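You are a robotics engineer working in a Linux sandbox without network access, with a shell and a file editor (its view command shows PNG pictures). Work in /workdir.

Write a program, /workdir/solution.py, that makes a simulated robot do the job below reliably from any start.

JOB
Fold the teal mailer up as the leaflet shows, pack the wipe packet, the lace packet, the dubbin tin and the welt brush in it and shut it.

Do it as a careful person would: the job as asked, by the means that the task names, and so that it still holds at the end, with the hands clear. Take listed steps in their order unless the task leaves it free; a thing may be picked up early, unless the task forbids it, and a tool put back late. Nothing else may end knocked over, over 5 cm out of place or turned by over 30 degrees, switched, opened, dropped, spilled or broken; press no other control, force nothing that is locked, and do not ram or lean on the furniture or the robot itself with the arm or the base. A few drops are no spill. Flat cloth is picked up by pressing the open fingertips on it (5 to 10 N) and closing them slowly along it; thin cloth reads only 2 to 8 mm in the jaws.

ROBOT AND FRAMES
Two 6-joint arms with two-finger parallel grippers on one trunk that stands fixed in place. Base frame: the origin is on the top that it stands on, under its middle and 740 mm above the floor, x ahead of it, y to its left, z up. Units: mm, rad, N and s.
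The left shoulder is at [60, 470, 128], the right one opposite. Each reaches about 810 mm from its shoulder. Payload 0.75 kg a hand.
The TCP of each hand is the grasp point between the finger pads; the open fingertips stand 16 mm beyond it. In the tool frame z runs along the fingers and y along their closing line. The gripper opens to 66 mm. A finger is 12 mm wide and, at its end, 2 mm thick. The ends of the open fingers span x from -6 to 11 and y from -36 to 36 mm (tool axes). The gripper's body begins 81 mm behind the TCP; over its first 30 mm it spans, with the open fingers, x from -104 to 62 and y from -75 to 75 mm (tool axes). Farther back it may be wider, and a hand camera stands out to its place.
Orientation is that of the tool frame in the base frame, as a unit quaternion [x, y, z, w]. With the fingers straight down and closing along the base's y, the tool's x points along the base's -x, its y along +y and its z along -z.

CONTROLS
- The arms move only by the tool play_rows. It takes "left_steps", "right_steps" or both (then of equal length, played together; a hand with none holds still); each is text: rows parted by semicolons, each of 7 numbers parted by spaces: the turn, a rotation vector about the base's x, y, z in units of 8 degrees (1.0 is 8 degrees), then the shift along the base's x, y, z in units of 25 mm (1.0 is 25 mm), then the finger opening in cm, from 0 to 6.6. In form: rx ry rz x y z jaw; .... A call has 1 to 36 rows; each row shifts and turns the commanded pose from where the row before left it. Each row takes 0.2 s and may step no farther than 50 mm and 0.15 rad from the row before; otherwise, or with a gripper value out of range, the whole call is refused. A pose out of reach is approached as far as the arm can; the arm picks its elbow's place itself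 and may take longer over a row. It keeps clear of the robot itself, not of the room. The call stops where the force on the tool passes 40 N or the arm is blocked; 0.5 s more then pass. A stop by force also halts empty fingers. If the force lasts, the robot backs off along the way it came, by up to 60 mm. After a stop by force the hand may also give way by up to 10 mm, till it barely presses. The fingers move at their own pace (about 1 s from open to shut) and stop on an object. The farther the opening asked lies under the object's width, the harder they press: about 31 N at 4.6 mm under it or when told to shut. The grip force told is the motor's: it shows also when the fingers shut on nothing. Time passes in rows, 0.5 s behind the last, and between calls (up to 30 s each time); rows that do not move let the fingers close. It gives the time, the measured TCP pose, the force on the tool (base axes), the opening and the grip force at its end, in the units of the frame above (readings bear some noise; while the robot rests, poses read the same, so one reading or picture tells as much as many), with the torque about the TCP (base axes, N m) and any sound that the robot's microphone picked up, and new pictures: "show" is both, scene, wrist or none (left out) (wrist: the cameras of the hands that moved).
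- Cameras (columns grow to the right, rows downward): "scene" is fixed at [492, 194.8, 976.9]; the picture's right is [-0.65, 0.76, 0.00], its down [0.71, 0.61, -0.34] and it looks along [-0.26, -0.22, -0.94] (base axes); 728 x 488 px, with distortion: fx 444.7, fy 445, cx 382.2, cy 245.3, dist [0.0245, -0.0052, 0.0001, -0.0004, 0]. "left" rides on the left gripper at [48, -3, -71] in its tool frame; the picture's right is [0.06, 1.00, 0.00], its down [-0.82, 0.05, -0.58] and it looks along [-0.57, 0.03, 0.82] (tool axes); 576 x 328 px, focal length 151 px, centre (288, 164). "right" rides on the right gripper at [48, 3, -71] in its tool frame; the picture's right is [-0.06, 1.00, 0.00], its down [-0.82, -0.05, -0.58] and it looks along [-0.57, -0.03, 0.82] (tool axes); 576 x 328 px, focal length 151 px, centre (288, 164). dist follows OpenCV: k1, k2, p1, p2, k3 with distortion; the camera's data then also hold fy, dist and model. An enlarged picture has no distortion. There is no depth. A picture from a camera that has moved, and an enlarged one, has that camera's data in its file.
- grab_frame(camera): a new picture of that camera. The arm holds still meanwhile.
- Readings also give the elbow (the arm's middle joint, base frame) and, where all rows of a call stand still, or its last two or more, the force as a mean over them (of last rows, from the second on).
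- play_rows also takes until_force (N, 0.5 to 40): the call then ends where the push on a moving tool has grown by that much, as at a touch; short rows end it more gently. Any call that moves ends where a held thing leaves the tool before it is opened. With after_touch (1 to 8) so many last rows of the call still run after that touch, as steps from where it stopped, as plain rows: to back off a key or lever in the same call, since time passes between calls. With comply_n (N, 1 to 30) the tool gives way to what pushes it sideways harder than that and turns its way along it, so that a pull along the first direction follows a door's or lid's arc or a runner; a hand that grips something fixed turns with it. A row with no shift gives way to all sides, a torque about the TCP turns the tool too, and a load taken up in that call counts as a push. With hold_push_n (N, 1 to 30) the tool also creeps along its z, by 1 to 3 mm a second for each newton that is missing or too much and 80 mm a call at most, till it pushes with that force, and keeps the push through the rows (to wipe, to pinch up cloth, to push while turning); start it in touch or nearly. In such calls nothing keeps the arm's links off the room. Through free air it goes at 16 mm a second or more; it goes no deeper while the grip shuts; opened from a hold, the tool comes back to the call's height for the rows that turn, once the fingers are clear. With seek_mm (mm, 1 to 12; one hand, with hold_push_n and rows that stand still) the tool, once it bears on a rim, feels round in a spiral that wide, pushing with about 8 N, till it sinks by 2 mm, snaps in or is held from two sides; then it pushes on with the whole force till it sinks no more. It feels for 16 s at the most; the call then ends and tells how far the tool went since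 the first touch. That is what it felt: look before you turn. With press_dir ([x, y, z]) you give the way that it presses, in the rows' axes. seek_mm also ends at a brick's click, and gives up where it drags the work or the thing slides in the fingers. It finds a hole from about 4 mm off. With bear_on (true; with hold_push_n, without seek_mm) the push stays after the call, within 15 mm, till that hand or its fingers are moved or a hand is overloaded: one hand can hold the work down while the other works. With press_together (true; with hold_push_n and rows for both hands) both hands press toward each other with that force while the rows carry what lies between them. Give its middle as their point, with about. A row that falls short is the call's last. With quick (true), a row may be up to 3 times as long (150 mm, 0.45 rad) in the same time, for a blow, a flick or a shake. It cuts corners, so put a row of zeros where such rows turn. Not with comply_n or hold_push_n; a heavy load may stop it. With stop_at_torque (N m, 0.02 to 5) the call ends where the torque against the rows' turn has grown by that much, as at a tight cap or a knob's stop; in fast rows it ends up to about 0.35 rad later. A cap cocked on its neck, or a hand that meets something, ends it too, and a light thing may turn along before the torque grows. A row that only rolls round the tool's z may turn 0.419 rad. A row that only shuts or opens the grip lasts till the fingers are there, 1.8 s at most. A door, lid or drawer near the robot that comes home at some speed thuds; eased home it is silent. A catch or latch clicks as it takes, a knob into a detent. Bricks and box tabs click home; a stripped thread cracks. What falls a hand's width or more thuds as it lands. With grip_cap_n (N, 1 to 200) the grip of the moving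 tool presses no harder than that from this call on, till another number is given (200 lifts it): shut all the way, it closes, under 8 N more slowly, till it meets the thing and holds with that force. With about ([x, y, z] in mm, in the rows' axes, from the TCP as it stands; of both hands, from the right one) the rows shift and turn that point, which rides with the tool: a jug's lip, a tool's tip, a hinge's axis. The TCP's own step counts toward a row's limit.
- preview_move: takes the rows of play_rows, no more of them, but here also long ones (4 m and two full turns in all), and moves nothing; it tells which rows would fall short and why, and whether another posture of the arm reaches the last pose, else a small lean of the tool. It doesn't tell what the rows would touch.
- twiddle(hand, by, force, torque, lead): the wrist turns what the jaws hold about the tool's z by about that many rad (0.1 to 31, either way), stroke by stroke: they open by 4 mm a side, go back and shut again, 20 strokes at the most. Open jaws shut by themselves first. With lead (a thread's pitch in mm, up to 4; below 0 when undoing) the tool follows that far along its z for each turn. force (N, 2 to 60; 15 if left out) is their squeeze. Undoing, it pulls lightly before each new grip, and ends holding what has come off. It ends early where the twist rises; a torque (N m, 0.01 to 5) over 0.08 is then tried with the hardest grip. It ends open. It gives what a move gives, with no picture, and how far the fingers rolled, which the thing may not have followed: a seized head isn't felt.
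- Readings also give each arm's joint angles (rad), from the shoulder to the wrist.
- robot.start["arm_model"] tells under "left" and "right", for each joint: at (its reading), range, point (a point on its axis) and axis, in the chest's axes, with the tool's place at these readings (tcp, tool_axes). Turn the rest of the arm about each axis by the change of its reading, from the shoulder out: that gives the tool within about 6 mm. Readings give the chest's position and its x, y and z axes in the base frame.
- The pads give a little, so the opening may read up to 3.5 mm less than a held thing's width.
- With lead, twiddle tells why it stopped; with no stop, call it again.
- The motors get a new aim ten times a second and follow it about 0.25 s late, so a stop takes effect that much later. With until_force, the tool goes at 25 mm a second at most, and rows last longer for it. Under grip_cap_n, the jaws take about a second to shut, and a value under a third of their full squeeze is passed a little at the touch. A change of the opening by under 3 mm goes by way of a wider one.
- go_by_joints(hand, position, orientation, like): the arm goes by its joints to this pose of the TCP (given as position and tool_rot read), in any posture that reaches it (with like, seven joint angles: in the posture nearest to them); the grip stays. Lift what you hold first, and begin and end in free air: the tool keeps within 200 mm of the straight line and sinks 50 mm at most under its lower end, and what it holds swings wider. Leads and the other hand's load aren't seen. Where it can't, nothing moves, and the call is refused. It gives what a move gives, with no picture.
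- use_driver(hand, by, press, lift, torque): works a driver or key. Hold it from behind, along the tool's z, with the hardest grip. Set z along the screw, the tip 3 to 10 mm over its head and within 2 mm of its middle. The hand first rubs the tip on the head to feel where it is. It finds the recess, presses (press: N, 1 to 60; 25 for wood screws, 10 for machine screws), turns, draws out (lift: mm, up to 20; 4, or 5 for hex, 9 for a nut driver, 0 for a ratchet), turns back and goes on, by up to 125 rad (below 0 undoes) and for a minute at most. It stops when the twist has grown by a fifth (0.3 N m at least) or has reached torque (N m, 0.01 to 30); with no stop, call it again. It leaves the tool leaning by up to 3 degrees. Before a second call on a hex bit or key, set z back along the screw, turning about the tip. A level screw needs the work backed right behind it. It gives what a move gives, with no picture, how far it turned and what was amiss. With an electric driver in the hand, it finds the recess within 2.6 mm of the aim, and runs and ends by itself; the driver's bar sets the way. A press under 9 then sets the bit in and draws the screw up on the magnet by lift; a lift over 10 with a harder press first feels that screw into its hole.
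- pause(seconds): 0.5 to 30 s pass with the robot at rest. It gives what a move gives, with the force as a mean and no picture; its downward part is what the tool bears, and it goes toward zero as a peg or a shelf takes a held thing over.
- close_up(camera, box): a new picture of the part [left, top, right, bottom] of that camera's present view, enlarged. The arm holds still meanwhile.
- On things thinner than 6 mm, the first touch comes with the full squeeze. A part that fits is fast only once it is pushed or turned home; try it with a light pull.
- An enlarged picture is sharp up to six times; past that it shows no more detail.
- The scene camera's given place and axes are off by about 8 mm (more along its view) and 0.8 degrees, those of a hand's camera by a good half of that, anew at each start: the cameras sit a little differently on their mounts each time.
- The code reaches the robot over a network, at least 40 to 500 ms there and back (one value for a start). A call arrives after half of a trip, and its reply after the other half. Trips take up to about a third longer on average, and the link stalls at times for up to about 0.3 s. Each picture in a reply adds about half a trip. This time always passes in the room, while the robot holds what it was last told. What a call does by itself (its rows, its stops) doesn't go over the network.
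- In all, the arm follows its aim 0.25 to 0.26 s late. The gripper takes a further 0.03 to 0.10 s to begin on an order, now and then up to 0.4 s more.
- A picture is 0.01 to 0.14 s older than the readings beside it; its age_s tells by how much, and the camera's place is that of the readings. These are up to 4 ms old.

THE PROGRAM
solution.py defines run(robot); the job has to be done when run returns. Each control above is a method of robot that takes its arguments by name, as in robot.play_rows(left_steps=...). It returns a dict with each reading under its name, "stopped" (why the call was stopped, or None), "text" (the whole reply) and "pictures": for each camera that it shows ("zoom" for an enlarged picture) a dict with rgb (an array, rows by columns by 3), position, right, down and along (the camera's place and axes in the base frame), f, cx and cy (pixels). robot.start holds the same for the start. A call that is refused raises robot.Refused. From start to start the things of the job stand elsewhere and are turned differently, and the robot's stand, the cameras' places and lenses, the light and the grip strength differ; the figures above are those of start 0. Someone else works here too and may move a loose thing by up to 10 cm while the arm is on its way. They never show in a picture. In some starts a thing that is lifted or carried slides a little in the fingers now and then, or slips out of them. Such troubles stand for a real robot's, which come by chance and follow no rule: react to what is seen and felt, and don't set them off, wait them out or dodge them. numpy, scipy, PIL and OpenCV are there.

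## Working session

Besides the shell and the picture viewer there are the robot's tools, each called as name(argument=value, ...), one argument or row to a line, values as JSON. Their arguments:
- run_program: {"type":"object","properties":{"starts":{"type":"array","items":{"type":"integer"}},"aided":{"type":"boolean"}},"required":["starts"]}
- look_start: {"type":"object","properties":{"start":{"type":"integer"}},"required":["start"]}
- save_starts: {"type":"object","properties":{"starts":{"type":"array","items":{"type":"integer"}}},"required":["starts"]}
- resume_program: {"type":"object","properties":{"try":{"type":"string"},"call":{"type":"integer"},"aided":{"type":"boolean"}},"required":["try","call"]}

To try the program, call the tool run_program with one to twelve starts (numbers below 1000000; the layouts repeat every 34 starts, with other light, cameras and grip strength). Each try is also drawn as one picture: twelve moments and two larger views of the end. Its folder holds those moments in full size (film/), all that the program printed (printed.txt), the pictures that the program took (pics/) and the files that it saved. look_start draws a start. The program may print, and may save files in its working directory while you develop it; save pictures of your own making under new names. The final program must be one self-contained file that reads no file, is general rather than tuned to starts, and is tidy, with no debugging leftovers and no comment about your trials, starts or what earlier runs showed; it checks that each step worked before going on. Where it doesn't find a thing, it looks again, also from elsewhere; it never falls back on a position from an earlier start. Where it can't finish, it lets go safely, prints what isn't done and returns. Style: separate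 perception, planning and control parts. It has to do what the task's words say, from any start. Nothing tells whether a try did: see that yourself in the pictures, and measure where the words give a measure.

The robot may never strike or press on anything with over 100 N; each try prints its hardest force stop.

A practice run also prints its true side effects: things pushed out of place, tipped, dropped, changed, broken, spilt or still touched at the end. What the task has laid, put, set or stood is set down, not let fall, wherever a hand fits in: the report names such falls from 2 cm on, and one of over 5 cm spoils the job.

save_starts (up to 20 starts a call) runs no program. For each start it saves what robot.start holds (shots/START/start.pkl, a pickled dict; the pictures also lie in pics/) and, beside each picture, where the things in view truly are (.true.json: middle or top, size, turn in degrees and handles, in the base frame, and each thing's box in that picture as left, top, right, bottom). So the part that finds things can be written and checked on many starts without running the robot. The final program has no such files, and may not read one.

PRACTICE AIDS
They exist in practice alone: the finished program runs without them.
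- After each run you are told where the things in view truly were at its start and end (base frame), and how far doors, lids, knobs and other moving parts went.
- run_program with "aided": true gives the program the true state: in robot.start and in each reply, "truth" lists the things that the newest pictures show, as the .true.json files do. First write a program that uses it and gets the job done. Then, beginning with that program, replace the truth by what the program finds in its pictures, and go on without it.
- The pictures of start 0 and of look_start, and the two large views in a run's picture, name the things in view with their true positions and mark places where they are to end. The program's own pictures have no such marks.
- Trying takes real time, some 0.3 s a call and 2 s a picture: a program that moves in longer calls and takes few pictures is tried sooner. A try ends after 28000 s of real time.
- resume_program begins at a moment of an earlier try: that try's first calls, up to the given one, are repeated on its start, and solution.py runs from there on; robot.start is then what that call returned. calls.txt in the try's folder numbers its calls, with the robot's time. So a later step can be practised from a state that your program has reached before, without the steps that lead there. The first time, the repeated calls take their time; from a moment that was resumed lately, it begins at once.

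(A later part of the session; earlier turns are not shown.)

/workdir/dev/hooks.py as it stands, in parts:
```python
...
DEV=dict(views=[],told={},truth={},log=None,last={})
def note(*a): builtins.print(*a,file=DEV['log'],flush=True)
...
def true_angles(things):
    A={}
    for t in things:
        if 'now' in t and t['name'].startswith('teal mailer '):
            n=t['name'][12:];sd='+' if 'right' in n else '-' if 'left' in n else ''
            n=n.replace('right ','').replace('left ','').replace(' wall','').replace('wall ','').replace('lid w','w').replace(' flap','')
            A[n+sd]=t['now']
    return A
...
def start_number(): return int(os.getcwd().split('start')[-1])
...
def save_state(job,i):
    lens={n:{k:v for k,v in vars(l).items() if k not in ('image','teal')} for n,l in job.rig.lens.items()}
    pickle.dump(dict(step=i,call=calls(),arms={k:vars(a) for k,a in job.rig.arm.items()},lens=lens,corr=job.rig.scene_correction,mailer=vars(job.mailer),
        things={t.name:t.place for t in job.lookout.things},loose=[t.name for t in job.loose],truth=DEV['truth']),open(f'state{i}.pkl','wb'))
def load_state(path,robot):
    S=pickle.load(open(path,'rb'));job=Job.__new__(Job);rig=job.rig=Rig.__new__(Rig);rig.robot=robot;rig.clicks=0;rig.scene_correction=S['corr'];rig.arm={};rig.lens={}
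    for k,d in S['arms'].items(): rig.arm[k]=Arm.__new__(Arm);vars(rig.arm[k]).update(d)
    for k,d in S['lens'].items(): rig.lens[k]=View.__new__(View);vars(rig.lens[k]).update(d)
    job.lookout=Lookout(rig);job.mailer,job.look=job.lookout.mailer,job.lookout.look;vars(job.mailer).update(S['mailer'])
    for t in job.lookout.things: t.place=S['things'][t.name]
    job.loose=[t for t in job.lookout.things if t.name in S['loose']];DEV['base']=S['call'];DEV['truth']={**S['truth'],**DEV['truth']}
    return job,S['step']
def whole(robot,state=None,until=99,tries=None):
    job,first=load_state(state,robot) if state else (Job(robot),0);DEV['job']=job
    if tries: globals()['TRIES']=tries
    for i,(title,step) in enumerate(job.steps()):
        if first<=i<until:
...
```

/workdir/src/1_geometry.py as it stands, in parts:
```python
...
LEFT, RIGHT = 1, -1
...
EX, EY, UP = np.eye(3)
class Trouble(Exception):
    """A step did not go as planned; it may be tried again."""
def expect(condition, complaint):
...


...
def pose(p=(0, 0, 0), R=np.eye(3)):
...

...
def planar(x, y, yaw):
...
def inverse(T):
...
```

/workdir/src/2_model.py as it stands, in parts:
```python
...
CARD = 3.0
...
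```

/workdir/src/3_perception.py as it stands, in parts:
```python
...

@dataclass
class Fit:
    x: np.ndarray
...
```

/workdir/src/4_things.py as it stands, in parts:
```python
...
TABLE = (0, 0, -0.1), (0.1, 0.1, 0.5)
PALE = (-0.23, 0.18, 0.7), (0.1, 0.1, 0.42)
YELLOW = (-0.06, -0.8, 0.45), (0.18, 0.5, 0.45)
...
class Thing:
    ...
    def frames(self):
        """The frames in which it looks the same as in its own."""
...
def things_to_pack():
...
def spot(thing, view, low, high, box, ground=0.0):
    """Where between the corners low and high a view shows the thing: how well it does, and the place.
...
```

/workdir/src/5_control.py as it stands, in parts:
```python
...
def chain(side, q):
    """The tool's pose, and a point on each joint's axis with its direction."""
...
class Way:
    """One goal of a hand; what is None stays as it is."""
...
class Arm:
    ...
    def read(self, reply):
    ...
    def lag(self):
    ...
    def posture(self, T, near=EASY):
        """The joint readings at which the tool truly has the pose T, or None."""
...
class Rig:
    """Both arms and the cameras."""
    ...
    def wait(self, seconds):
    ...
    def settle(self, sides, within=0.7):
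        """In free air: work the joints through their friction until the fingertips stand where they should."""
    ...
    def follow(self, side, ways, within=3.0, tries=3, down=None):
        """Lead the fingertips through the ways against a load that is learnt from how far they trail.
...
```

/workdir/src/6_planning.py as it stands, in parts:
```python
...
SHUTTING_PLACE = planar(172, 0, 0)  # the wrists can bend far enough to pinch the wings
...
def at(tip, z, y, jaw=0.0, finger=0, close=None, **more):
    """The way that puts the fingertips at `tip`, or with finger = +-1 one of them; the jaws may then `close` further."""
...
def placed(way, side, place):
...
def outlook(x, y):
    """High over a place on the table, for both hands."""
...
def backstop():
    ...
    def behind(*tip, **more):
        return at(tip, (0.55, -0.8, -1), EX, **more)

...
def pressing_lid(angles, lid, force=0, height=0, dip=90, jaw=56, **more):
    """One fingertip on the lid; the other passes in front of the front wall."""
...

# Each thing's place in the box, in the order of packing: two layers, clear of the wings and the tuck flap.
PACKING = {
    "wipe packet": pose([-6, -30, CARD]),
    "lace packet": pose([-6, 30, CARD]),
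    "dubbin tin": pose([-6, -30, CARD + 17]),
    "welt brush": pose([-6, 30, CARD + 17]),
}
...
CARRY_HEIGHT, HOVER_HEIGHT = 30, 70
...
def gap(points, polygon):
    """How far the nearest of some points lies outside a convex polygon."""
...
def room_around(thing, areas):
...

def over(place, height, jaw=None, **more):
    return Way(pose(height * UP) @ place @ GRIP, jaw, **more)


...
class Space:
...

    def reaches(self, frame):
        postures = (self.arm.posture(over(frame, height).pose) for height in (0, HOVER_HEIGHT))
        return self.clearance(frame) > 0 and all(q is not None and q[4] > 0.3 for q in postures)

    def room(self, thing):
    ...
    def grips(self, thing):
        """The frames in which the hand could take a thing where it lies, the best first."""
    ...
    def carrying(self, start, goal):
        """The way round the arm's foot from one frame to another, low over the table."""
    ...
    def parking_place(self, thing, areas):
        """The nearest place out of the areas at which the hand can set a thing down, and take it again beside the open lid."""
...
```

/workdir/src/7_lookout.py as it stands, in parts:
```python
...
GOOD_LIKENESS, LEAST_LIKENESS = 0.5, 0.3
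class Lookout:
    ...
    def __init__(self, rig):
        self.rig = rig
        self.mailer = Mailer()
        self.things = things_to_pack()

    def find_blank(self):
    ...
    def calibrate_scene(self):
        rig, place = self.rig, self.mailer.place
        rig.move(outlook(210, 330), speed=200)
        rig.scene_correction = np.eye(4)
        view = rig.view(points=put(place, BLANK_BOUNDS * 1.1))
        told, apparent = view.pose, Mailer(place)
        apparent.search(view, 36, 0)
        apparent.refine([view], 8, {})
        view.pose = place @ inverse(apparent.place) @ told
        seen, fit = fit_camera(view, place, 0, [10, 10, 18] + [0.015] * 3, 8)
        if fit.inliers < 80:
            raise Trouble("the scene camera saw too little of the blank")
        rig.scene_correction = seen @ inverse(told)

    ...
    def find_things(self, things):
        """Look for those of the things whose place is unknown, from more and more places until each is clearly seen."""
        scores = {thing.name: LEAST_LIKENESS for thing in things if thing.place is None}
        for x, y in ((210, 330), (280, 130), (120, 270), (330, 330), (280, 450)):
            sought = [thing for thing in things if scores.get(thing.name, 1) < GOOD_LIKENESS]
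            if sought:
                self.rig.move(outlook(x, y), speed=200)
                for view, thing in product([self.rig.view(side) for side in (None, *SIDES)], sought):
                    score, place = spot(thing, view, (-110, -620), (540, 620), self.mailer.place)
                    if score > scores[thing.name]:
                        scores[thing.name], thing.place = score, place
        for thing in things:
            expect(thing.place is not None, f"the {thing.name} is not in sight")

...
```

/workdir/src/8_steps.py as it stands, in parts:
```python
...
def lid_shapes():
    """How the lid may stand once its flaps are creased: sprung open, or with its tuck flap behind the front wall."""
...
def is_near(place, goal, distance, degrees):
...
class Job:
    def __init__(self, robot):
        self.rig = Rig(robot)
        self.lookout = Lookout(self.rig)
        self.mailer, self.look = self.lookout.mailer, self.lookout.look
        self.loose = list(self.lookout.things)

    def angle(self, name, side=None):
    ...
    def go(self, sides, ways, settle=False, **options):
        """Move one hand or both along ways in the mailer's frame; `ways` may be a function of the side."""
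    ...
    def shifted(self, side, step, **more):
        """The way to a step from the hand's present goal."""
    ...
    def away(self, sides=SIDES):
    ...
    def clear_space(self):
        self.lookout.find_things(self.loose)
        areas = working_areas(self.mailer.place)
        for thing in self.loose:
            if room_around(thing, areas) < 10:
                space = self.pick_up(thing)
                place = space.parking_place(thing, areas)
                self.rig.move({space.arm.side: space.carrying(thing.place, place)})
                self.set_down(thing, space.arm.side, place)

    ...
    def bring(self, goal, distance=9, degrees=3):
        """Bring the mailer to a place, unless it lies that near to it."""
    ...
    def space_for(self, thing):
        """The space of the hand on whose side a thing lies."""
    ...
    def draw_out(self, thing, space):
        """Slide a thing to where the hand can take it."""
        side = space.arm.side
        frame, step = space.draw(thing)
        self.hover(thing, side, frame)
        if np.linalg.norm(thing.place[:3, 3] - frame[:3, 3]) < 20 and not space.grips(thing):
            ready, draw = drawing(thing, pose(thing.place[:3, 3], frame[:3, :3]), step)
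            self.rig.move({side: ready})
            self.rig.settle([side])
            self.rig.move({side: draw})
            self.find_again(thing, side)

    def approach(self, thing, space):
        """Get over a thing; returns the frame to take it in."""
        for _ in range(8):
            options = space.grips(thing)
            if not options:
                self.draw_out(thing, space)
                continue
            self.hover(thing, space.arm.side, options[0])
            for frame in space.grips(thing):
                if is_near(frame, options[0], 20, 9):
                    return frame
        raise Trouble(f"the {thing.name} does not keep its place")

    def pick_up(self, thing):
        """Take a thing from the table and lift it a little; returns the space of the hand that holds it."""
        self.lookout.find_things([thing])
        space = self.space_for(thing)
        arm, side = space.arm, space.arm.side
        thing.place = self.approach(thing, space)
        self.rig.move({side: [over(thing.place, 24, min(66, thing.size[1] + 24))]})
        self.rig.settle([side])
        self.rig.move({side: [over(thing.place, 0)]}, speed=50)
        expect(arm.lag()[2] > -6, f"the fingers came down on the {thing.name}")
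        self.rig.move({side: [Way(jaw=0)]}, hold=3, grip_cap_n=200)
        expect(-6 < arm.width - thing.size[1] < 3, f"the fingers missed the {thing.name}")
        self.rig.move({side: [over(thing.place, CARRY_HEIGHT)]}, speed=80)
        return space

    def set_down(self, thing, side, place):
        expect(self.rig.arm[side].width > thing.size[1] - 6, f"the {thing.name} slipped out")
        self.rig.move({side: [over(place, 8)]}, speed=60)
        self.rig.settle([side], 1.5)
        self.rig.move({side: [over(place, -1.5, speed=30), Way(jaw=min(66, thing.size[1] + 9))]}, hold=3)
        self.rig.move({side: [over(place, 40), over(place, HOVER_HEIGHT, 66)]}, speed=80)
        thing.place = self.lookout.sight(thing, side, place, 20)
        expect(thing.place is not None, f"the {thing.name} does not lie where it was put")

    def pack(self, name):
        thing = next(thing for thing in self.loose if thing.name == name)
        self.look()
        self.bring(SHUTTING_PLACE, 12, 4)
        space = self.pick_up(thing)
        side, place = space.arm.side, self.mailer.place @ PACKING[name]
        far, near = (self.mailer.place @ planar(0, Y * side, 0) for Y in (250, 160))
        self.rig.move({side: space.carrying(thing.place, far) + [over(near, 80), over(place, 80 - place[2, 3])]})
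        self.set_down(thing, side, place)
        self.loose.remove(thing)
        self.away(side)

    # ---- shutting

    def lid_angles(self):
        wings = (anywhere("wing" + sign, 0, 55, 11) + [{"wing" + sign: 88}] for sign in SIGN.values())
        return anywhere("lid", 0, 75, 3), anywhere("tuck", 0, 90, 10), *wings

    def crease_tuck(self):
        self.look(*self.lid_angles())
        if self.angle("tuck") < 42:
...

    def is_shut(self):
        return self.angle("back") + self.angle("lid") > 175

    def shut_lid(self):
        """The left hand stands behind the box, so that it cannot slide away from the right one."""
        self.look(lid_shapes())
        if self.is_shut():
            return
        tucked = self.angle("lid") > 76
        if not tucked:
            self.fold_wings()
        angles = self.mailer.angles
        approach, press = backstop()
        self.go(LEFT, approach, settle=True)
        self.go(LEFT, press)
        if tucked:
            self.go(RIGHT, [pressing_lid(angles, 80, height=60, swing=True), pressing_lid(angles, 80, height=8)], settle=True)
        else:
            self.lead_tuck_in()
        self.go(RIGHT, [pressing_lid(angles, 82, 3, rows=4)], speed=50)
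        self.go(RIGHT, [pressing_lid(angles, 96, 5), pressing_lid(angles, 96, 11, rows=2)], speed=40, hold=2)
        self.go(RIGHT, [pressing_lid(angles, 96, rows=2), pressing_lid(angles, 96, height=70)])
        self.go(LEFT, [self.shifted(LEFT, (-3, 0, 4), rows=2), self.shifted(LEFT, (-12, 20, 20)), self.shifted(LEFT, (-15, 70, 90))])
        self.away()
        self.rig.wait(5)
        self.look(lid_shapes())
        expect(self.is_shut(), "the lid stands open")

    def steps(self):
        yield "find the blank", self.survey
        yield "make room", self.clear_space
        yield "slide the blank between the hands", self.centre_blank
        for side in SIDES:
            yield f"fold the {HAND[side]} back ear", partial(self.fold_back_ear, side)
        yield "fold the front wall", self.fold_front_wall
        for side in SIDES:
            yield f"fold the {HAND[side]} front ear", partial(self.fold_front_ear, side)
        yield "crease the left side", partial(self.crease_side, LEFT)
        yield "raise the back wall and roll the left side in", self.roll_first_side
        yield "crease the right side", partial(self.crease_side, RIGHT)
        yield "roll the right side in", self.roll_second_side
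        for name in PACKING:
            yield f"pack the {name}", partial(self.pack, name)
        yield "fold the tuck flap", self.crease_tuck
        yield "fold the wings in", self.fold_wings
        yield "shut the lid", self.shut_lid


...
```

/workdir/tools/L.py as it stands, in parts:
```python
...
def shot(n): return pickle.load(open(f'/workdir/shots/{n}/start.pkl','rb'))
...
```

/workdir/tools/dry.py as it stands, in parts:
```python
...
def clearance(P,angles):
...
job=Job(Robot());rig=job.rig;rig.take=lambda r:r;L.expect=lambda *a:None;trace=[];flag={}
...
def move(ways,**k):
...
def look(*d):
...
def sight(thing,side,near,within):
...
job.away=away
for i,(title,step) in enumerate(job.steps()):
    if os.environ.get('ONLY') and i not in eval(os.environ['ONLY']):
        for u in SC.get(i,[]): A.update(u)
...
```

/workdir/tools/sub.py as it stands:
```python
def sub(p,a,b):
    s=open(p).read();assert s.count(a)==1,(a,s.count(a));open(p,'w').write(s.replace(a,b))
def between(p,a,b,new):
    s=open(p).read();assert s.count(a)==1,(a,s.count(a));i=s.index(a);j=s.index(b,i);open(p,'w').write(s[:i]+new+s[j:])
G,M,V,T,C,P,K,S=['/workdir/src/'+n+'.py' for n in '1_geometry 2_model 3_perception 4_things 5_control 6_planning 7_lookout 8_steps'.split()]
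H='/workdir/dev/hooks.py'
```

```bash
cd /workdir/tools && cat > e1.py <<'E'
from sub import *
sub(T,"PALE = (-0.23, 0.18, 0.7), (0.1, 0.1, 0.42)","PALE = (-0.22, 0.17, 0.68), (0.1, 0.1, 0.42)")
sub(K,"((210, 330), (280, 130), (120, 270), (330, 330), (280, 450))","((230, 330), (280, 130), (170, 230), (330, 330), (280, 450))")
sub(K,"rig.move(outlook(210, 330), speed=200)","rig.move(outlook(230, 330), speed=200)")
sub(P,"return at(tip, (0.55, -0.8, -1), EX, **more)","return at(tip, (0.6, -1, -1), EX, **more)")
# grips with hysteresis
sub(P,'''    def reaches(self, frame):
        postures = (self.arm.posture(over(frame, height).pose) for height in (0, HOVER_HEIGHT))
        return self.clearance(frame) > 0 and all(q is not None and q[4] > 0.3 for q in postures)
''','''    def reaches(self, frame, margin=0):
        postures = (self.arm.posture(over(frame, height).pose) for height in (0, HOVER_HEIGHT))
        return self.clearance(frame) > margin and all(q is not None and q[4] > 0.3 for q in postures)
''')
sub(S,'''            for frame in space.grips(thing):
                if is_near(frame, options[0], 20, 9):
                    return frame
''','''            for frame in thing.frames():
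                if is_near(frame, options[0], 20, 7) and space.reaches(frame, -4):
                    return frame
''')
sub(S,'''        if np.linalg.norm(thing.place[:3, 3] - frame[:3, 3]) < 20 and not space.grips(thing):
''','''        if np.linalg.norm(thing.place[:3, 3] - frame[:3, 3]) < 20:
''')
# packing places
between(P,"# Each thing's place in the box","GRIP = ",'''STACKS = (planar(-6, -30, 0), planar(-6, 30, 0))  # in the box, clear of the wings and the tuck flap
''')
sub(P,'''def over(place, height''','''def packing_place(thing, packed, box):
    """The place for a thing on the lower of the stacks, which the packed things make."""

    def top(stack):
        outline = replace(thing, place=box @ stack).outline(5)
        below = [other for other in packed if room_around(other, [outline]) < 0 or gap([other.place[:3, 3]], outline) < 0]
        return max([other.place[2, 3] + other.size[2] for other in below] + [CARD])

    stack = min(STACKS, key=top)
    return box @ pose(top(stack) * UP) @ stack


def over(place, height''')
between(S,"    def pick_up(self, thing):","    # ---- shutting",'''    def pick_up(self, thing):
        """Take a thing from the table and lift it a little; returns the space of the hand, and the frame it was taken in."""
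        self.lookout.find_things([thing])
        space = self.space_for(thing)
        arm, side = space.arm, space.arm.side
        frame = self.approach(thing, space)
        self.rig.move({side: [over(frame, 24, min(66, thing.size[1] + 24))]})
        self.rig.settle([side])
        thing.place = None
        self.rig.move({side: [over(frame, 0)]}, speed=50)
        expect(arm.lag()[2] > -6, f"the fingers came down on the {thing.name}")
        self.rig.move({side: [Way(jaw=0)]}, hold=3, grip_cap_n=200)
        expect(-6 < arm.width - thing.size[1] < 3, f"the fingers missed the {thing.name}")
        self.rig.move({side: [over(frame, CARRY_HEIGHT)]}, speed=80)
        return space, frame

    def set_down(self, thing, side, place):
        expect(self.rig.arm[side].width > thing.size[1] - 6, f"the {thing.name} slipped out")
        self.rig.move({side: [over(place, 8)]}, speed=60)
        self.rig.settle([side], 1.5)
        self.rig.move({side: [over(place, -1.5, speed=30), Way(jaw=min(66, thing.size[1] + 9))]}, hold=3)
        self.rig.move({side: [over(place, 40), over(place, HOVER_HEIGHT, 66)]}, speed=80)
        expect(self.lookout.sight(thing, side, place, 15) is not None, f"the {thing.name} does not lie where it was put")
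        thing.place = place

    def search_box(self, thing):
        """A thing that has slipped from the hand may have fallen into the box."""
        for stack in STACKS:
            if thing.place is None:
                above = self.mailer.place @ stack
                self.rig.move({LEFT: [over(above, 95, 66, swing=True)]})
                thing.place = self.lookout.sight_in_box(thing, LEFT)
        self.away(LEFT)

    def pack(self, thing):
        self.look()
        self.bring(SHUTTING_PLACE, 12, 4)
        if thing.place is None:
            self.search_box(thing)
        if thing.place is None or thing.place[2, 3] < CARD:
            space, frame = self.pick_up(thing)
            side, place = space.arm.side, packing_place(thing, self.packed, self.mailer.place)
            far, near = (self.mailer.place @ planar(0, Y * side, 0) for Y in (250, 160))
            self.rig.move({side: space.carrying(frame, far) + [over(near, 80), over(place, 80 - place[2, 3])]})
            self.set_down(thing, side, place)
            self.away(side)
        self.loose.remove(thing)
        self.packed.append(replace(thing, place=inverse(self.mailer.place) @ thing.place))

''')
sub(S,"self.loose = list(self.lookout.things)","self.loose, self.packed = things_to_pack(), []  # the packed things' places are in the mailer's frame")
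sub(S,'''                space = self.pick_up(thing)
                place = space.parking_place(thing, areas)
                self.rig.move({space.arm.side: space.carrying(thing.place, place)})
''','''                space, frame = self.pick_up(thing)
                place = space.parking_place(replace(thing, place=frame), areas)
                self.rig.move({space.arm.side: space.carrying(frame, place)})
''')
sub(S,'''        for name in PACKING:
            yield f"pack the {name}", partial(self.pack, name)
''','''        for thing in list(self.loose):
            yield f"pack the {thing.name}", partial(self.pack, thing)
''')
sub(S,"packing_place(thing, self.packed, self.mailer.place)","self.mailer.place @ packing_place(thing, self.packed)")
between(P,"def packing_place(","def over(",'''def packing_place(thing, packed):
    """The place for a thing, in the mailer's frame, on the lower of the stacks that the packed things make."""

    def top(stack):
        outline = replace(thing, place=stack).outline(3)
        below = [other for other in packed if min(room_around(other, [outline]), gap([other.place[:3, 3]], outline)) < 0]
        return max([other.place[2, 3] + other.size[2] for other in below] + [CARD])

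    stack = min(STACKS, key=top)
    return pose(top(stack) * UP) @ stack


''')
sub(K,'''        self.things = things_to_pack()
''','')
sub(T,"@dataclass\nclass Thing:","@dataclass(eq=False)\nclass Thing:")
s=open(K).read()+'''
    def sight_in_box(self, thing, side):
        """The thing's place if a hand's camera sees it in the box, on the floor or on another thing."""
        box, view = self.mailer.place, self.rig.view(side)
        options = [spot(thing, view, box[:2, 3] - 100, box[:2, 3] + 100, box, ground) for ground in (CARD, CARD + 17)]
        score, place = max(options, key=lambda option: option[0])
        return place if score > LEAST_LIKENESS else None
'''
open(K,'w').write(s)
# lid level
between(S,"        self.go(RIGHT, [pressing_lid(angles, 96, 5)","        self.go(LEFT, [self.shifted(LEFT, (-3, 0, 4)",'''        self.rig.follow(RIGHT, [placed(pressing_lid(angles, lid), RIGHT, self.mailer.place) for lid in (90, 96)], within=1.2, tries=4)
        level = self.rig.arm[RIGHT].lag()[2] > -4
        self.go(RIGHT, [pressing_lid(angles, 96, rows=2), pressing_lid(angles, 96, height=70)])
''')
sub(S,'''        expect(self.is_shut(), "the lid stands open")''','''        expect(level, "the lid did not go all the way down")
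        expect(self.is_shut(), "the lid sprang open")''')
sub(H,"things={t.name:t.place for t in job.lookout.things},loose=[t.name for t in job.loose],","loose={t.name:t.place for t in job.loose},packed={t.name:t.place for t in job.packed},")
between(H,"    for t in job.lookout.things: t.place","DEV['base']","""    if 'things' in S: S['packed']={n:inverse(job.mailer.place)@p for n,p in S['things'].items() if n not in S['loose']};S['loose']={n:S['things'][n] for n in S['loose']}
    job.loose,job.packed=([replace(t,place=S[k][t.name]) for t in things_to_pack() if t.name in S[k]] for k in ('loose','packed'))
    for n,l in rig.lens.items():
        if not hasattr(l,'table'): l.table=np.array([0.26,-0.25,4.8])
    """)
sub(H,"""    for i,(title,step) in enumerate(job.steps()):
""","""    steps=list(job.steps());steps[12:12]=[('',None)]*len(job.packed)
    for i,(title,step) in enumerate(steps):
""")
E
python3 e1.py; grep -n "pressing_lid\|def shut_lid" -A0 ../src/8_steps.py; cat dry.py | head -70
```

```text
481:        self.go(RIGHT, [pressing_lid(angles, 79, 3, dip=60, jaw=38, rows=4)], speed=50)
--
486:    def shut_lid(self):
--
499:            self.go(RIGHT, [pressing_lid(angles, 80, height=60, swing=True), pressing_lid(angles, 80, height=8)], settle=True)
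--
502:        self.go(RIGHT, [pressing_lid(angles, 82, 3, rows=4)], speed=50)
503:        self.rig.follow(RIGHT, [placed(pressing_lid(angles, lid), RIGHT, self.mailer.place) for lid in (90, 96)], within=1.2, tries=4)
--
505:        self.go(RIGHT, [pressing_lid(angles, 96, rows=2), pressing_lid(angles, 96, height=70)])
"""dry run of the whole job on a kinematic stand-in: reach, wrist singularity, clearances. dry.py START [all]"""
from L import *
import L
from scipy.spatial import cKDTree
def box(x,y,z,st=8):
    g=np.stack(np.meshgrid(*[np.linspace(a,b,max(2,int((b-a)/st)+1)) for a,b in (x,y,z)],indexing='ij'),-1)
    m=np.ones(g.shape[:3],bool);m[1:-1,1:-1,1:-1]=False;return g[m]
BODY=np.r_[box((-22,22),(-76,76),(-103,-73)),box((40,60),(-9,9),(-95,-75)),box((-110,-60),(-24,24),(-140,-95)),box((-60,50),(-20,20),(-130,-90)),box((-25,25),(-32,32),(-200,-103))]
def fingers(j):
    P=[]
    for z in np.arange(16,-74,-6.):
        f=min(1,(16-z)/71);o=min(26,1.5+(16-z)*24/61);i=max(0,-z*7/60)
        for s in (1,-1): P+=[(x,s*(j/2+y),z) for x in np.linspace(-4-23*f,7+23*f,4) for y in (i,o)]
    return np.array(P)
DIST=[cv2.distanceTransform(np.uint8(CHART!=i),cv2.DIST_L2,3)/2 for i in range(len(PANELS))]
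def clearance(P,angles):
    out={}
    for n,T,D in zip(PANELS,fold(angles),DIST):
        Q=put(inverse(T),P);c=np.clip(Q[:,:2]*2+650.5,0,1299).astype(int);out[n]=np.hypot(D[c[:,1],c[:,0]],np.maximum(0,np.abs(Q[:,2]-1.5)-1.5)).min()
    return out
n=int(sys.argv[1]);ALL=len(sys.argv)>2;S=shot(n);T=shot_truth(n)
class Robot:
    start=S;Refused=KeyError
    def pause(s,**k): return S
job=Job(Robot());rig=job.rig;rig.take=lambda r:r;L.expect=lambda *a:None;trace=[];flag={}
def play(rows,**k):
    for row in zip(*rows.values()):
        for side,r in zip(rows,row): a=rig.arm[side];a.command_for(*r);a.q=a.aim;a.width=a.jaw
        trace.append({k:(a.q,a.jaw,k in rows) for k,a in rig.arm.items()})
def jump(side,q):
    a=rig.arm[side];q0=a.aim;flag['jump']=1;a.adrift=False
    play({side:[(q0+(q-q0)*t,np.zeros(4),a.jaw) for t in np.linspace(0,1,15)]})
rig.play=play;rig.jump=jump;_move=rig.move
def move(ways,**k):
    f=sys._getframe(1)
    while f.f_code.co_name in('go','grasp','take_front_wall','take_side_wall','follow'): f=f.f_back
    sw=any(w[0].swing for w in ways.values())
    if sw and max(map(len,ways.values()))>1: move2({s:w[:1] for s,w in ways.items()},f,1,**k);move2({s:w[1:] for s,w in ways.items()},f,0,**k)
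    else: move2(ways,f,sw,**k)
def move2(ways,f,sw,**k):
    trace.clear();flag.clear();name=f'{f.f_code.co_name}:{f.f_lineno}'+(' swing' if sw else '')
    try: _move(ways,**k)
    except Trouble as t: print('  !!',name,t);return
    if not(sw or ALL or len(trace)>2): return
    gap=mast=low=base=1e3;elb=0;ex=0;near={};q4=[]
    for t in trace[::1 if sw else 2]+trace[-1:]:
        P={}
        for s,(q,j,moving) in t.items():
            G=rig.arm[s].true(q);P[s]=put(G,np.r_[BODY,fingers(j)])
            if moving:
                e=chain(s,q)[1][2];elb=max(elb,abs(e[1]));ex=min(ex,e[0])
                hi=P[s][P[s][:,2]>45];mast=min(mast,np.hypot(*hi[:,:2].T).min()-42);low=min(low,P[s][:len(BODY) if not sw else None,2].min());q4.append(q[4])
                base=min(base,np.hypot(*(P[s][P[s][:,2]<200,:2]-shoulder(s)[:2]).T).min(initial=1e3)-70)
                if 1:
                    for p,d in clearance(put(inverse(job.mailer.place),P[s] if sw else P[s][:len(BODY)]),job.mailer.angles).items(): near[p]=min(near.get(p,1e3),d)
        gap=min(gap,cKDTree(P[1]).query(P[-1][::2])[0].min())
    w=[f'ELBOW {elb:.0f} {ex:.0f}']*int(elb>540 or ex<-40)+[f'gap {gap:.0f}']*int(gap<25)+[f'mast {mast:.0f}']*int(mast<30)+[f'base {base:.0f}']*int(base<25)+[f'low {low:.0f}']*int(low<35)+[f'q4 {min(q4):.2f}..{max(q4):.2f}']*int(min(q4)<.35 or max(q4)>2.1)+[f'{p} {d:.0f}' for p,d in near.items() if d<15]+list(flag)
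    if w: print('  ',name,'+'.join(HAND[s][0] for s in ways),*w)
rig.move=move
A=job.mailer.angles;script=[]
def look(*d):
    if script: A.update(script.pop(0))
job.look=look;eye=job.lookout
P0=lambda t,o=0:planar(*t['centre'][:2],np.radians(t['yaw']+o))
job.mailer.place=P0(T['teal mailer'],-90);where={t.name:P0(T[t.name]) for t in eye.things}
def find(things):
    for t in things:
        if t.place is None: rig.move(outlook(210,330));t.place=where[t.name]
eye.find_things=find
def sight(thing,side,near,within):
```

```bash
cd /workdir && grep -hE "shut_lid:190[89]" runs/070_*/log.txt | cut -c1-110; sed -n 70,200p tools/dry.py
```

```text
 shut_lid:1908 #646 t1054 r(52 50 82) e(-3 -0 -4) F(1 5 2) w56 | (179 2 2) -6 
 shut_lid:1909 #647 t1056 r(54 49 64) e(-3 -1 1) F(-1 4 18) w56 lid=98 tuck=81 wing-=89
 shut_lid:1908 #626 t877 r(48 50 85) e(-5 -0 -2) F(0 6 2) w57 | (172 4 2) -4 
 shut_lid:1909 #627 t879 r(52 49 64) e(-5 -1 -1) F(-2 2 16) w57 | (173 4 2) -4  lid=98 tuck=80 wing+=89
 shut_lid:1908 #626 t1067 r(52 48 77) e(-4 -2 -9) F(1 5 2) w56 | (182 11 2) -5 
 shut_lid:1909 #627 t1070 r(54 49 66) e(-4 -1 3) F(-2 1 20) w56 | (184 12 2) -5  lid=98 tuck=81
 shut_lid:1908 #675 t938 r(50 51 85) e(-4 1 -2) F(1 5 2) w56 | (179 7 2) -2 
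 shut_lid:1909 #676 t940 r(52 50 64) e(-5 0 -1) F(1 5 15) w56 | (179 6 2) -2  lid=98 tuck=80 wing+=89 wing-=89
 shut_lid:1908 #598 t1159 r(48 50 82) e(-5 -0 -5) F(0 4 2) w56 | (174 5 2) -4 
 shut_lid:1909 #599 t1162 r(51 50 64) e(-6 -0 -1) F(-3 2 16) w56 | (175 5 2) -4  lid=98 tuck=81 wing+=89 wing-
 shut_lid:1908 #618 t1170 r(50 48 81) e(-6 -2 -4) F(-0 5 3) w56 | (180 -4 2) -9 
 shut_lid:1909 #619 t1173 r(51 48 66) e(-7 -2 3) F(-1 2 20) w56 | (181 -3 2) -9  lid=98 tuck=81 wing+=89 wing-
 shut_lid:1908 #725 t1108 r(50 49 82) e(-4 -1 -5) F(0 4 1) w56 | (183 2 2) -5 
 shut_lid:1909 #726 t1110 r(52 48 64) e(-5 -2 -1) F(-3 1 18) w56 | (183 3 2) -5  lid=98 tuck=80 wing+=89
def sight(thing,side,near,within):
    if within==110 and flag2: where[thing.name]=flag2.pop()
    if within<50: where[thing.name]=near;print('    put',thing.name,near[:3,3])
    return where[thing.name]
eye.sight=sight;flag2=[];_dr=L.drawing
def dr(t,f,st): flag2.append(pose(st)@t.place);return _dr(t,f,st)
L.drawing=dr
def survey():
    for ways in calibration_ways(job.mailer.place): rig.move({s:[w] for s,w in ways.items()})
job.survey=survey
SC={3:[{},{'back ear+':22},{},{'back ear+':95}],4:[{},{'back ear-':22},{},{'back ear-':95}],5:[{},{'front':25},{},{'front':86,'front ear+':-40,'front ear-':-40}],6:[{},{'front ear+':95}],7:[{},{'front ear-':95}],
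 8:[{},{'outer+':47,'top+':47,'inner+':5}],9:[{},{},{},{},{'back':80},{'back':87.5},{'outer+':90,'top+':82,'inner+':98,'back':85}],10:[{},{"outer-":47,'top-':47,'inner-':5}],11:[{},{},{"outer-":90,'top-':82,'inner-':98}],
 16:[{},{},{'tuck':56}],17:[{},{'lid':47,'wing+':88,'wing-':88}],18:[{},{},{'lid':97,'tuck':82}]}
_away=job.away
def away(*a):
    if script and 'back' not in script[0]: A.update(script[0])
    _away(*a)
job.away=away
for i,(title,step) in enumerate(job.steps()):
    if os.environ.get('ONLY') and i not in eval(os.environ['ONLY']):
        for u in SC.get(i,[]): A.update(u)
        job.mailer.place=SHUTTING_PLACE if i>=12 else ROLLING_PLACE if i>=10 else RAISING_PLACE if i>=9 else FOLDING_PLACE if i>=2 else job.mailer.place
        continue
    print(i,title);script[:]=SC.get(i,[])
    try: step()
    except Trouble as t: print('  !!!',t)
```

```bash
cd /workdir/tools && cat > e1.py <<'E'
from sub import *
between(S,"        self.go(RIGHT, [pressing_lid(angles, 82, 3, rows=4)], speed=50)","        self.go(LEFT, [self.shifted(LEFT, (-3, 0, 4)",'''        self.press_lid()
''')
sub(S,'''        expect(level, "the lid did not go all the way down")
''','')
sub(S,'''    def is_shut(self):
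        return self.angle("back") + self.angle("lid") > 175
''','''    def press_lid(self):
        """Press the lid a little harder each time, until the fingertip tells that it lies level with the walls."""
        angles = self.mailer.angles
        level = 180 - angles["back"]
        self.go(RIGHT, [pressing_lid(angles, 82, 2, rows=4)], speed=50)
        for force in range(0, 15, 2):
            self.go(RIGHT, [pressing_lid(angles, level, force, 3, rows=2)], speed=30)
            if self.rig.arm[RIGHT].lag()[2] > -1.5:
                break
        expect(self.rig.arm[RIGHT].lag()[2] > -4, "the lid does not go all the way down")
        self.go(RIGHT, [pressing_lid(angles, level, height=70)])
''')
sub(S,'''        self.look(lid_shapes())
        if self.is_shut():
            return
        tucked''','''        self.look(lid_shapes())
        tucked''')
sub(S,'expect(self.is_shut(), "the lid sprang open")','expect(self.angle("back") + self.angle("lid") > 172, "the lid sprang open")')
D='/workdir/tools/dry.py'
sub(D,"for t in eye.things}","for t in job.loose}")
sub(D,"outlook(210,330)","outlook(230,330)")
sub(D,"for i,(title,step) in enumerate(job.steps()):","for t in job.loose: t.place=where[t.name]\nfor i,(title,step) in enumerate(job.steps()):")
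sub(D,"if within<50: where","if within<50 and 1: where")
E
python3 e1.py; cat > a2.py <<'E'
from L import *
s=shot(3)
class R: start=s
rig=Rig(R)
for x,y in ((230, 330), (280, 130), (170, 230), (330, 330), (280, 450)):
    q=rig.arm[1].posture(outlook(x,y)[1][0].pose);print(x,y,q,None if q is None else chain(1,q)[1][2])
for st in STACKS:
    q=rig.arm[1].posture(over(SHUTTING_PLACE@st,95).pose);print(q,chain(1,q)[1][2])
E
python3 a2.py; ONLY="range(12,19)" python3 dry.py 7 2>&1 | cut -c1-170
```

```text
230 330 [ 0.7 -0.5  2.1  0.   1.5  0.7] [ -1.5 520.7 423.3]
280 130 [1.  0.2 1.4 0.  1.6 1. ] [117.  381.9 415.3]
170 230 [ 1.1 -0.3  1.9  0.   1.5  1.1] [ 45.2 502.3 431.8]
330 330 [ 0.5 -0.2  1.8  0.   1.5  0.5] [ 64.2 467.8 433.8]
280 450 [ 0.1 -0.5  2.1  0.   1.5  0.1] [-18.7 477.2 423.5]
[1.3 0.6 1.  0.2 1.6 1.2] [129.8 254.3 333.3]
[1.2 0.4 1.4 0.2 1.4 1.2] [121.1 303.8 377.4]
12 pack the wipe packet
   drag:138 swing l gap 18 jump
   drag:138 l gap 19
   drag:139 l lid 0 tuck 2 wing+ 0
   pack:421 l gap 1
   set_down:396 l gap 3
   set_down:398 l gap 24
   set_down:399 l gap 2
    put wipe packet [166. -30.   3.]
   away:65 swing l gap 1
13 pack the lace packet
   hover:349 swing l ELBOW 551 -5
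   pack:421 l gap 6
   set_down:396 l gap 7
   set_down:398 l gap 24
   set_down:399 l gap 6
    put lace packet [166.  30.   3.]
   away:65 swing l gap 10
14 pack the dubbin tin
   hover:349 swing r jump
    put dubbin tin [166. -30.  20.]
15 pack the welt brush
    put welt brush [166.  30.  20.]
16 fold the tuck flap
17 fold the wings in
   fold_wings:466 l+r low 13
   fold_wings:467 l+r gap 2
   fold_wings:468 l+r gap 2
   fold_wings:469 l+r gap 12
   fold_wings:470 l+r gap 23
18 shut the lid
   shut_lid:503 l mast 18 low 31
   shut_lid:504 l mast 19 low 20
   lead_tuck_in:481 r tuck 0
   press_lid:487 r lid 12 tuck 0
   press_lid:489 r lid 0 tuck 0
   press_lid:493 r tuck 9
   shut_lid:510 l mast 21 low 22
```

```bash
cd /workdir && cat > dev/e.py <<'E'
DROPS={3:{'wipe packet':(0,50)},7:{'dubbin tin':(5,-30),'welt brush':(0,-62)}}
_set_down=Job.set_down
def _dropping(self,thing,side,place):
    d=DROPS.get(start_number(),{}).pop(thing.name,None) if place[2,3]>1 else None
    if d:
        self.rig.move({side:[over(place@planar(*d,0),80-place[2,3]),Way(jaw=66)]},hold=3);raise Trouble('TEST DROP')
    _set_down(self,thing,side,place)
Job.set_down=_dropping
@dev
def run(robot):
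    job=whole(robot,tries=3)
    for _ in range(2):
        job.rig.wait(30);job.rig.view();note(' later',*[f"{n}={v:.1f}" for n,v in true_angles(DEV['truth'].values()).items() if n in('lid','tuck','back')])
E
./mk
```

```text
(no output)
```

run_program(
  starts=[1,3,4,5,6,7,9,10,12,14,15,17],
  aided=true,
)

```text
start 1: the program ran to its end; ended at 1079 s after 627 calls; force stops 0; side effects: none; picture: runs/071_start1/film.png
truly, at the start (base frame, mm): teal mailer middle [239.0, -37.0, 2.0], turned 81.0 degrees; wipe packet middle [6.0, 264.0, 9.0], turned -32.0 degrees; teal mailer inside top [235.0, -36.0, 3.0], turned 81.0 degrees; lace packet middle [312.0, 249.0, 9.0], turned 15.0 degrees; dubbin tin middle [249.0, -357.0, 9.0], turned -163.0 degrees; welt brush middle [26.0, -283.0, 10.0], turned 63.0 degrees; teal mailer right front ear middle [345.0, 70.0, 2.0], turned to -0.0 degrees (shut 90.0, open 0.0); teal mailer right outer wall middle [259.0, 91.0, 2.0], turned to -0.0 degrees (shut 90.0, open 0.0); teal mailer front wall middle [327.0, -50.0, 2.0], turned to 0.0 degrees (shut 90.0, open 0.0); teal mailer right wall top middle [264.0, 124.0, 2.0], turned to 0.0 degrees (shut 90.0, open 0.0); teal mailer right inner wall middle [269.0, 157.0, 2.0], turned to 0.0 degrees (shut 90.0, open 0.0); teal mailer right back ear middle [170.0, 97.0, 2.0], turned to 0.0 degrees (shut 90.0, open 0.0); teal mailer back wall middle [150.0, -23.0, 2.0], turned to -0.0 degrees (shut 90.0, open 0.0); teal mailer left front ear middle [307.0, -170.0, 2.0], turned to -0.0 degrees (shut 90.0, open 0.0); teal mailer left wall top middle [214.0, -197.0, 2.0], turned to 0.0 degrees (shut 90.0, open 0.0); teal mailer left outer wall middle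 [219.0, -164.0, 2.0], turned to -0.0 degrees (shut 90.0, open 0.0)
truly, at the end (base frame, mm): teal mailer middle [179.0, -1.0, 2.0], turned 85.0 degrees; teal mailer left wall top middle [171.0, -96.0, 63.0], turned to 87.9 degrees (shut 90.0, open 0.0); teal mailer right wall top middle [187.0, 94.0, 63.0], turned to 88.0 degrees (shut 90.0, open 0.0); teal mailer left front ear middle [207.0, -99.0, 33.0], turned to 89.5 degrees (shut 90.0, open 0.0); teal mailer left outer wall middle [171.0, -99.0, 32.0], turned to 89.5 degrees (shut 90.0, open 0.0); teal mailer left inner wall middle [172.0, -92.0, 33.0], turned to 91.4 degrees (shut 90.0, open 0.0); teal mailer left lid wing middle [165.0, -88.0, 39.0], turned to 88.9 degrees (shut 90.0, open 0.0); teal mailer right outer wall middle [187.0, 97.0, 32.0], turned to 89.5 degrees (shut 90.0, open 0.0); teal mailer right front ear middle [223.0, 91.0, 33.0], turned to 89.5 degrees (shut 90.0, open 0.0); teal mailer right lid wing middle [179.0, 87.0, 39.0], turned to 88.9 degrees (shut 90.0, open 0.0); teal mailer right inner wall middle [187.0, 90.0, 33.0], turned to 91.3 degrees (shut 90.0, open 0.0); teal mailer left back ear middle [136.0, -93.0, 33.0], turned to 89.5 degrees (shut 90.0, open 0.0); teal mailer right back ear middle [151.0, 97.0, 33.0], turned to 89.5 degrees (shut 90.0, open 0.0); teal mailer lid middle [171.0, 0.0, 61.0], turned to 96.7 degrees (shut 90.0, open 0.0); teal mailer tuck flap middle [232.0, -5.0, 34.0], turned to 81.7 degrees (shut 90.0, open 0.0); teal mailer front wall middle [241.0, -6.0, 32.0], turned to 84.2 degrees (shut 90.0, open 0.0)
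truly, parts that move: teal mailer right front ear turns from 90 (shut) to 0 (open) degrees: -0 at the start, -72.7 to 131.7 on the way, 89.5 at the end; teal mailer right outer wall turns from 90 (shut) to 0 (open) degrees: -0 at the start, -0 to 90.4 on the way, 89.5 at the end; teal mailer front wall turns from 90 (shut) to 0 (open) degrees: 0 at the start, 0 to 160.2 on the way, 84.2 at the end; teal mailer right wall top turns from 90 (shut) to 0 (open) degrees: 0 at the start, 0 to 90.2 on the way, 88 at the end; teal mailer right inner wall turns from 90 (shut) to 0 (open) degrees: 0 at the start, 0 to 109.7 on the way, 91.3 at the end; teal mailer right back ear turns from 90 (shut) to 0 (open) degrees: 0 at the start, 0 to 90 on the way, 89.5 at the end; teal mailer back wall turns from 90 (shut) to 0 (open) degrees: -0 at the start, -0.4 to 90.4 on the way, 84.2 at the end; teal mailer left front ear turns from 90 (shut) to 0 (open) degrees: -0 at the start, -72.7 to 129.4 on the way, 89.5 at the end

start 3: the program ran to its end; ended at 1160 s after 676 calls; force stops 0; side effects: kit wipes was dropped, not set down; wipe packet was let fall 7 cm into its place; lace packet was let fall 2 cm into its place; dubbin tin was let fall 2 cm into its place; picture: runs/071_start3/film.png
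truly, at the start (base frame, mm): teal mailer middle [362.0, 10.0, 2.0], turned 106.0 degrees; wipe packet middle [382.0, 429.0, 9.0], turned 127.0 degrees; teal mailer inside top [358.0, 9.0, 3.0], turned 106.0 degrees; lace packet middle [366.0, 320.0, 9.0], turned 166.0 degrees; dubbin tin middle [418.0, -331.0, 9.0], turned 132.0 degrees; welt brush middle [201.0, -234.0, 10.0], turned -21.0 degrees; teal mailer right inner wall middle [307.0, 198.0, 2.0], turned to 0.0 degrees (shut 90.0, open 0.0); teal mailer right wall top middle [316.0, 166.0, 2.0], turned to 0.0 degrees (shut 90.0, open 0.0); teal mailer right front ear middle [413.0, 151.0, 2.0], turned to -0.0 degrees (shut 90.0, open 0.0); teal mailer right outer wall middle [326.0, 134.0, 2.0], turned to -0.0 degrees (shut 90.0, open 0.0); teal mailer right back ear middle [244.0, 101.0, 2.0], turned to 0.0 degrees (shut 90.0, open 0.0); teal mailer left back ear middle [311.0, -131.0, 2.0], turned to 0.0 degrees (shut 90.0, open 0.0); teal mailer left lid wing middle [222.0, -145.0, 2.0], turned to 0.0 degrees (shut 90.0, open 0.0); teal mailer back wall middle [276.0, -15.0, 2.0], turned to -0.0 degrees (shut 90.0, open 0.0); teal mailer lid middle [192.0, -40.0, 2.0], turned to -0.0 degrees (shut 90.0, open 0.0); teal mailer front wall middle [448.0, 35.0, 2.0], turned to 0.0 degrees (shut 90.0, open 0.0)
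truly, at the end (base frame, mm): teal mailer middle [176.0, 7.0, 2.0], turned 88.0 degrees; wipe packet middle [168.0, 21.0, 12.0], turned 178.0 degrees; teal mailer inside top [172.0, 8.0, 3.0], turned 88.0 degrees; lace packet middle [169.0, -25.0, 12.0], turned 179.0 degrees; dubbin tin middle [173.0, 38.0, 29.0], turned 132.0 degrees; welt brush middle [175.0, 38.0, 48.0], turned -2.0 degrees; teal mailer right wall top middle [181.0, 103.0, 63.0], turned to 89.3 degrees (shut 90.0, open 0.0); teal mailer left wall top middle [172.0, -88.0, 63.0], turned to 88.9 degrees (shut 90.0, open 0.0); teal mailer right outer wall middle [181.0, 106.0, 32.0], turned to 89.5 degrees (shut 90.0, open 0.0); teal mailer right lid wing middle [174.0, 95.0, 41.0], turned to 88.9 degrees (shut 90.0, open 0.0); teal mailer right front ear middle [216.0, 101.0, 33.0], turned to 89.5 degrees (shut 90.0, open 0.0); teal mailer right inner wall middle [180.0, 99.0, 33.0], turned to 90.0 degrees (shut 90.0, open 0.0); teal mailer left front ear middle [208.0, -89.0, 33.0], turned to 89.5 degrees (shut 90.0, open 0.0); teal mailer left outer wall middle [172.0, -91.0, 32.0], turned to 89.5 degrees (shut 90.0, open 0.0); teal mailer right back ear middle [145.0, 104.0, 33.0], turned to 89.5 degrees (shut 90.0, open 0.0); teal mailer left lid wing middle [166.0, -80.0, 41.0], turned to 88.9 degrees (shut 90.0, open 0.0)
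truly, parts that move: teal mailer right inner wall turns from 90 (shut) to 0 (open) degrees: 0 at the start, 0 to 109 on the way, 90 at the end; teal mailer right wall top turns from 90 (shut) to 0 (open) degrees: 0 at the start, 0 to 97.7 on the way, 89.3 at the end; teal mailer right front ear turns from 90 (shut) to 0 (open) degrees: -0 at the start, -77.1 to 131.6 on the way, 89.5 at the end; teal mailer right outer wall turns from 90 (shut) to 0 (open) degrees: -0 at the start, -0 to 90.2 on the way, 89.5 at the end; teal mailer right back ear turns from 90 (shut) to 0 (open) degrees: 0 at the start, 0 to 89.8 on the way, 89.5 at the end; teal mailer left back ear turns from 90 (shut) to 0 (open) degrees: 0 at the start, 0 to 92.4 on the way, 89.5 at the end; teal mailer left lid wing turns from 90 (shut) to 0 (open) degrees: 0 at the start, -1.2 to 93.7 on the way, 88.9 at the end; teal mailer back wall turns from 90 (shut) to 0 (open) degrees: -0 at the start, -0.3 to 89.8 on the way, 84.3 at the end

start 4: the program ran to its end; ended at 996 s after 627 calls; force stops 0; side effects: none; picture: runs/071_start4/film.png
truly, at the start (base frame, mm): teal mailer middle [276.0, -26.0, 2.0], turned 79.0 degrees; wipe packet middle [125.0, 261.0, 9.0], turned 140.0 degrees; teal mailer inside top [272.0, -25.0, 3.0], turned 79.0 degrees; lace packet middle [288.0, 295.0, 9.0], turned 145.0 degrees; dubbin tin middle [311.0, -313.0, 9.0], turned -9.0 degrees; welt brush middle [91.0, -290.0, 10.0], turned -165.0 degrees; teal mailer left front ear middle [339.0, -162.0, 2.0], turned to -0.0 degrees (shut 90.0, open 0.0); teal mailer left outer wall middle [251.0, -153.0, 2.0], turned to -0.0 degrees (shut 90.0, open 0.0); teal mailer left wall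 top middle [244.0, -186.0, 2.0], turned to 0.0 degrees (shut 90.0, open 0.0); teal mailer left inner wall middle [238.0, -218.0, 2.0], turned to 0.0 degrees (shut 90.0, open 0.0); teal mailer right outer wall middle [301.0, 101.0, 2.0], turned to -0.0 degrees (shut 90.0, open 0.0); teal mailer right wall top middle [308.0, 134.0, 2.0], turned to 0.0 degrees (shut 90.0, open 0.0); teal mailer right inner wall middle [314.0, 166.0, 2.0], turned to 0.0 degrees (shut 90.0, open 0.0); teal mailer right front ear middle [386.0, 76.0, 2.0], turned to -0.0 degrees (shut 90.0, open 0.0); teal mailer front wall middle [363.0, -43.0, 2.0], turned to 0.0 degrees (shut 90.0, open 0.0); teal mailer right back ear middle [213.0, 110.0, 2.0], turned to 0.0 degrees (shut 90.0, open 0.0)
truly, at the end (base frame, mm): teal mailer middle [173.0, -3.0, 2.0], turned 83.0 degrees; teal mailer left wall top middle [162.0, -98.0, 63.0], turned to 88.3 degrees (shut 90.0, open 0.0); teal mailer right wall top middle [184.0, 92.0, 63.0], turned to 88.4 degrees (shut 90.0, open 0.0); teal mailer left front ear middle [197.0, -102.0, 33.0], turned to 89.5 degrees (shut 90.0, open 0.0); teal mailer left outer wall middle [162.0, -101.0, 32.0], turned to 89.5 degrees (shut 90.0, open 0.0); teal mailer left lid wing middle [156.0, -89.0, 40.0], turned to 88.9 degrees (shut 90.0, open 0.0); teal mailer left inner wall middle [162.0, -94.0, 33.0], turned to 91.0 degrees (shut 90.0, open 0.0); teal mailer right outer wall middle [185.0, 95.0, 32.0], turned to 89.5 degrees (shut 90.0, open 0.0); teal mailer right lid wing middle [177.0, 85.0, 40.0], turned to 88.9 degrees (shut 90.0, open 0.0); teal mailer right back ear middle [149.0, 96.0, 33.0], turned to 89.5 degrees (shut 90.0, open 0.0); teal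 mailer right inner wall middle [184.0, 88.0, 33.0], turned to 90.9 degrees (shut 90.0, open 0.0); teal mailer right front ear middle [220.0, 87.0, 33.0], turned to 89.5 degrees (shut 90.0, open 0.0); teal mailer left back ear middle [126.0, -93.0, 33.0], turned to 89.5 degrees (shut 90.0, open 0.0); teal mailer lid middle [166.0, -2.0, 62.0], turned to 95.9 degrees (shut 90.0, open 0.0); teal mailer tuck flap middle [226.0, -9.0, 35.0], turned to 82.4 degrees (shut 90.0, open 0.0); teal mailer front wall middle [234.0, -10.0, 32.0], turned to 84.8 degrees (shut 90.0, open 0.0)
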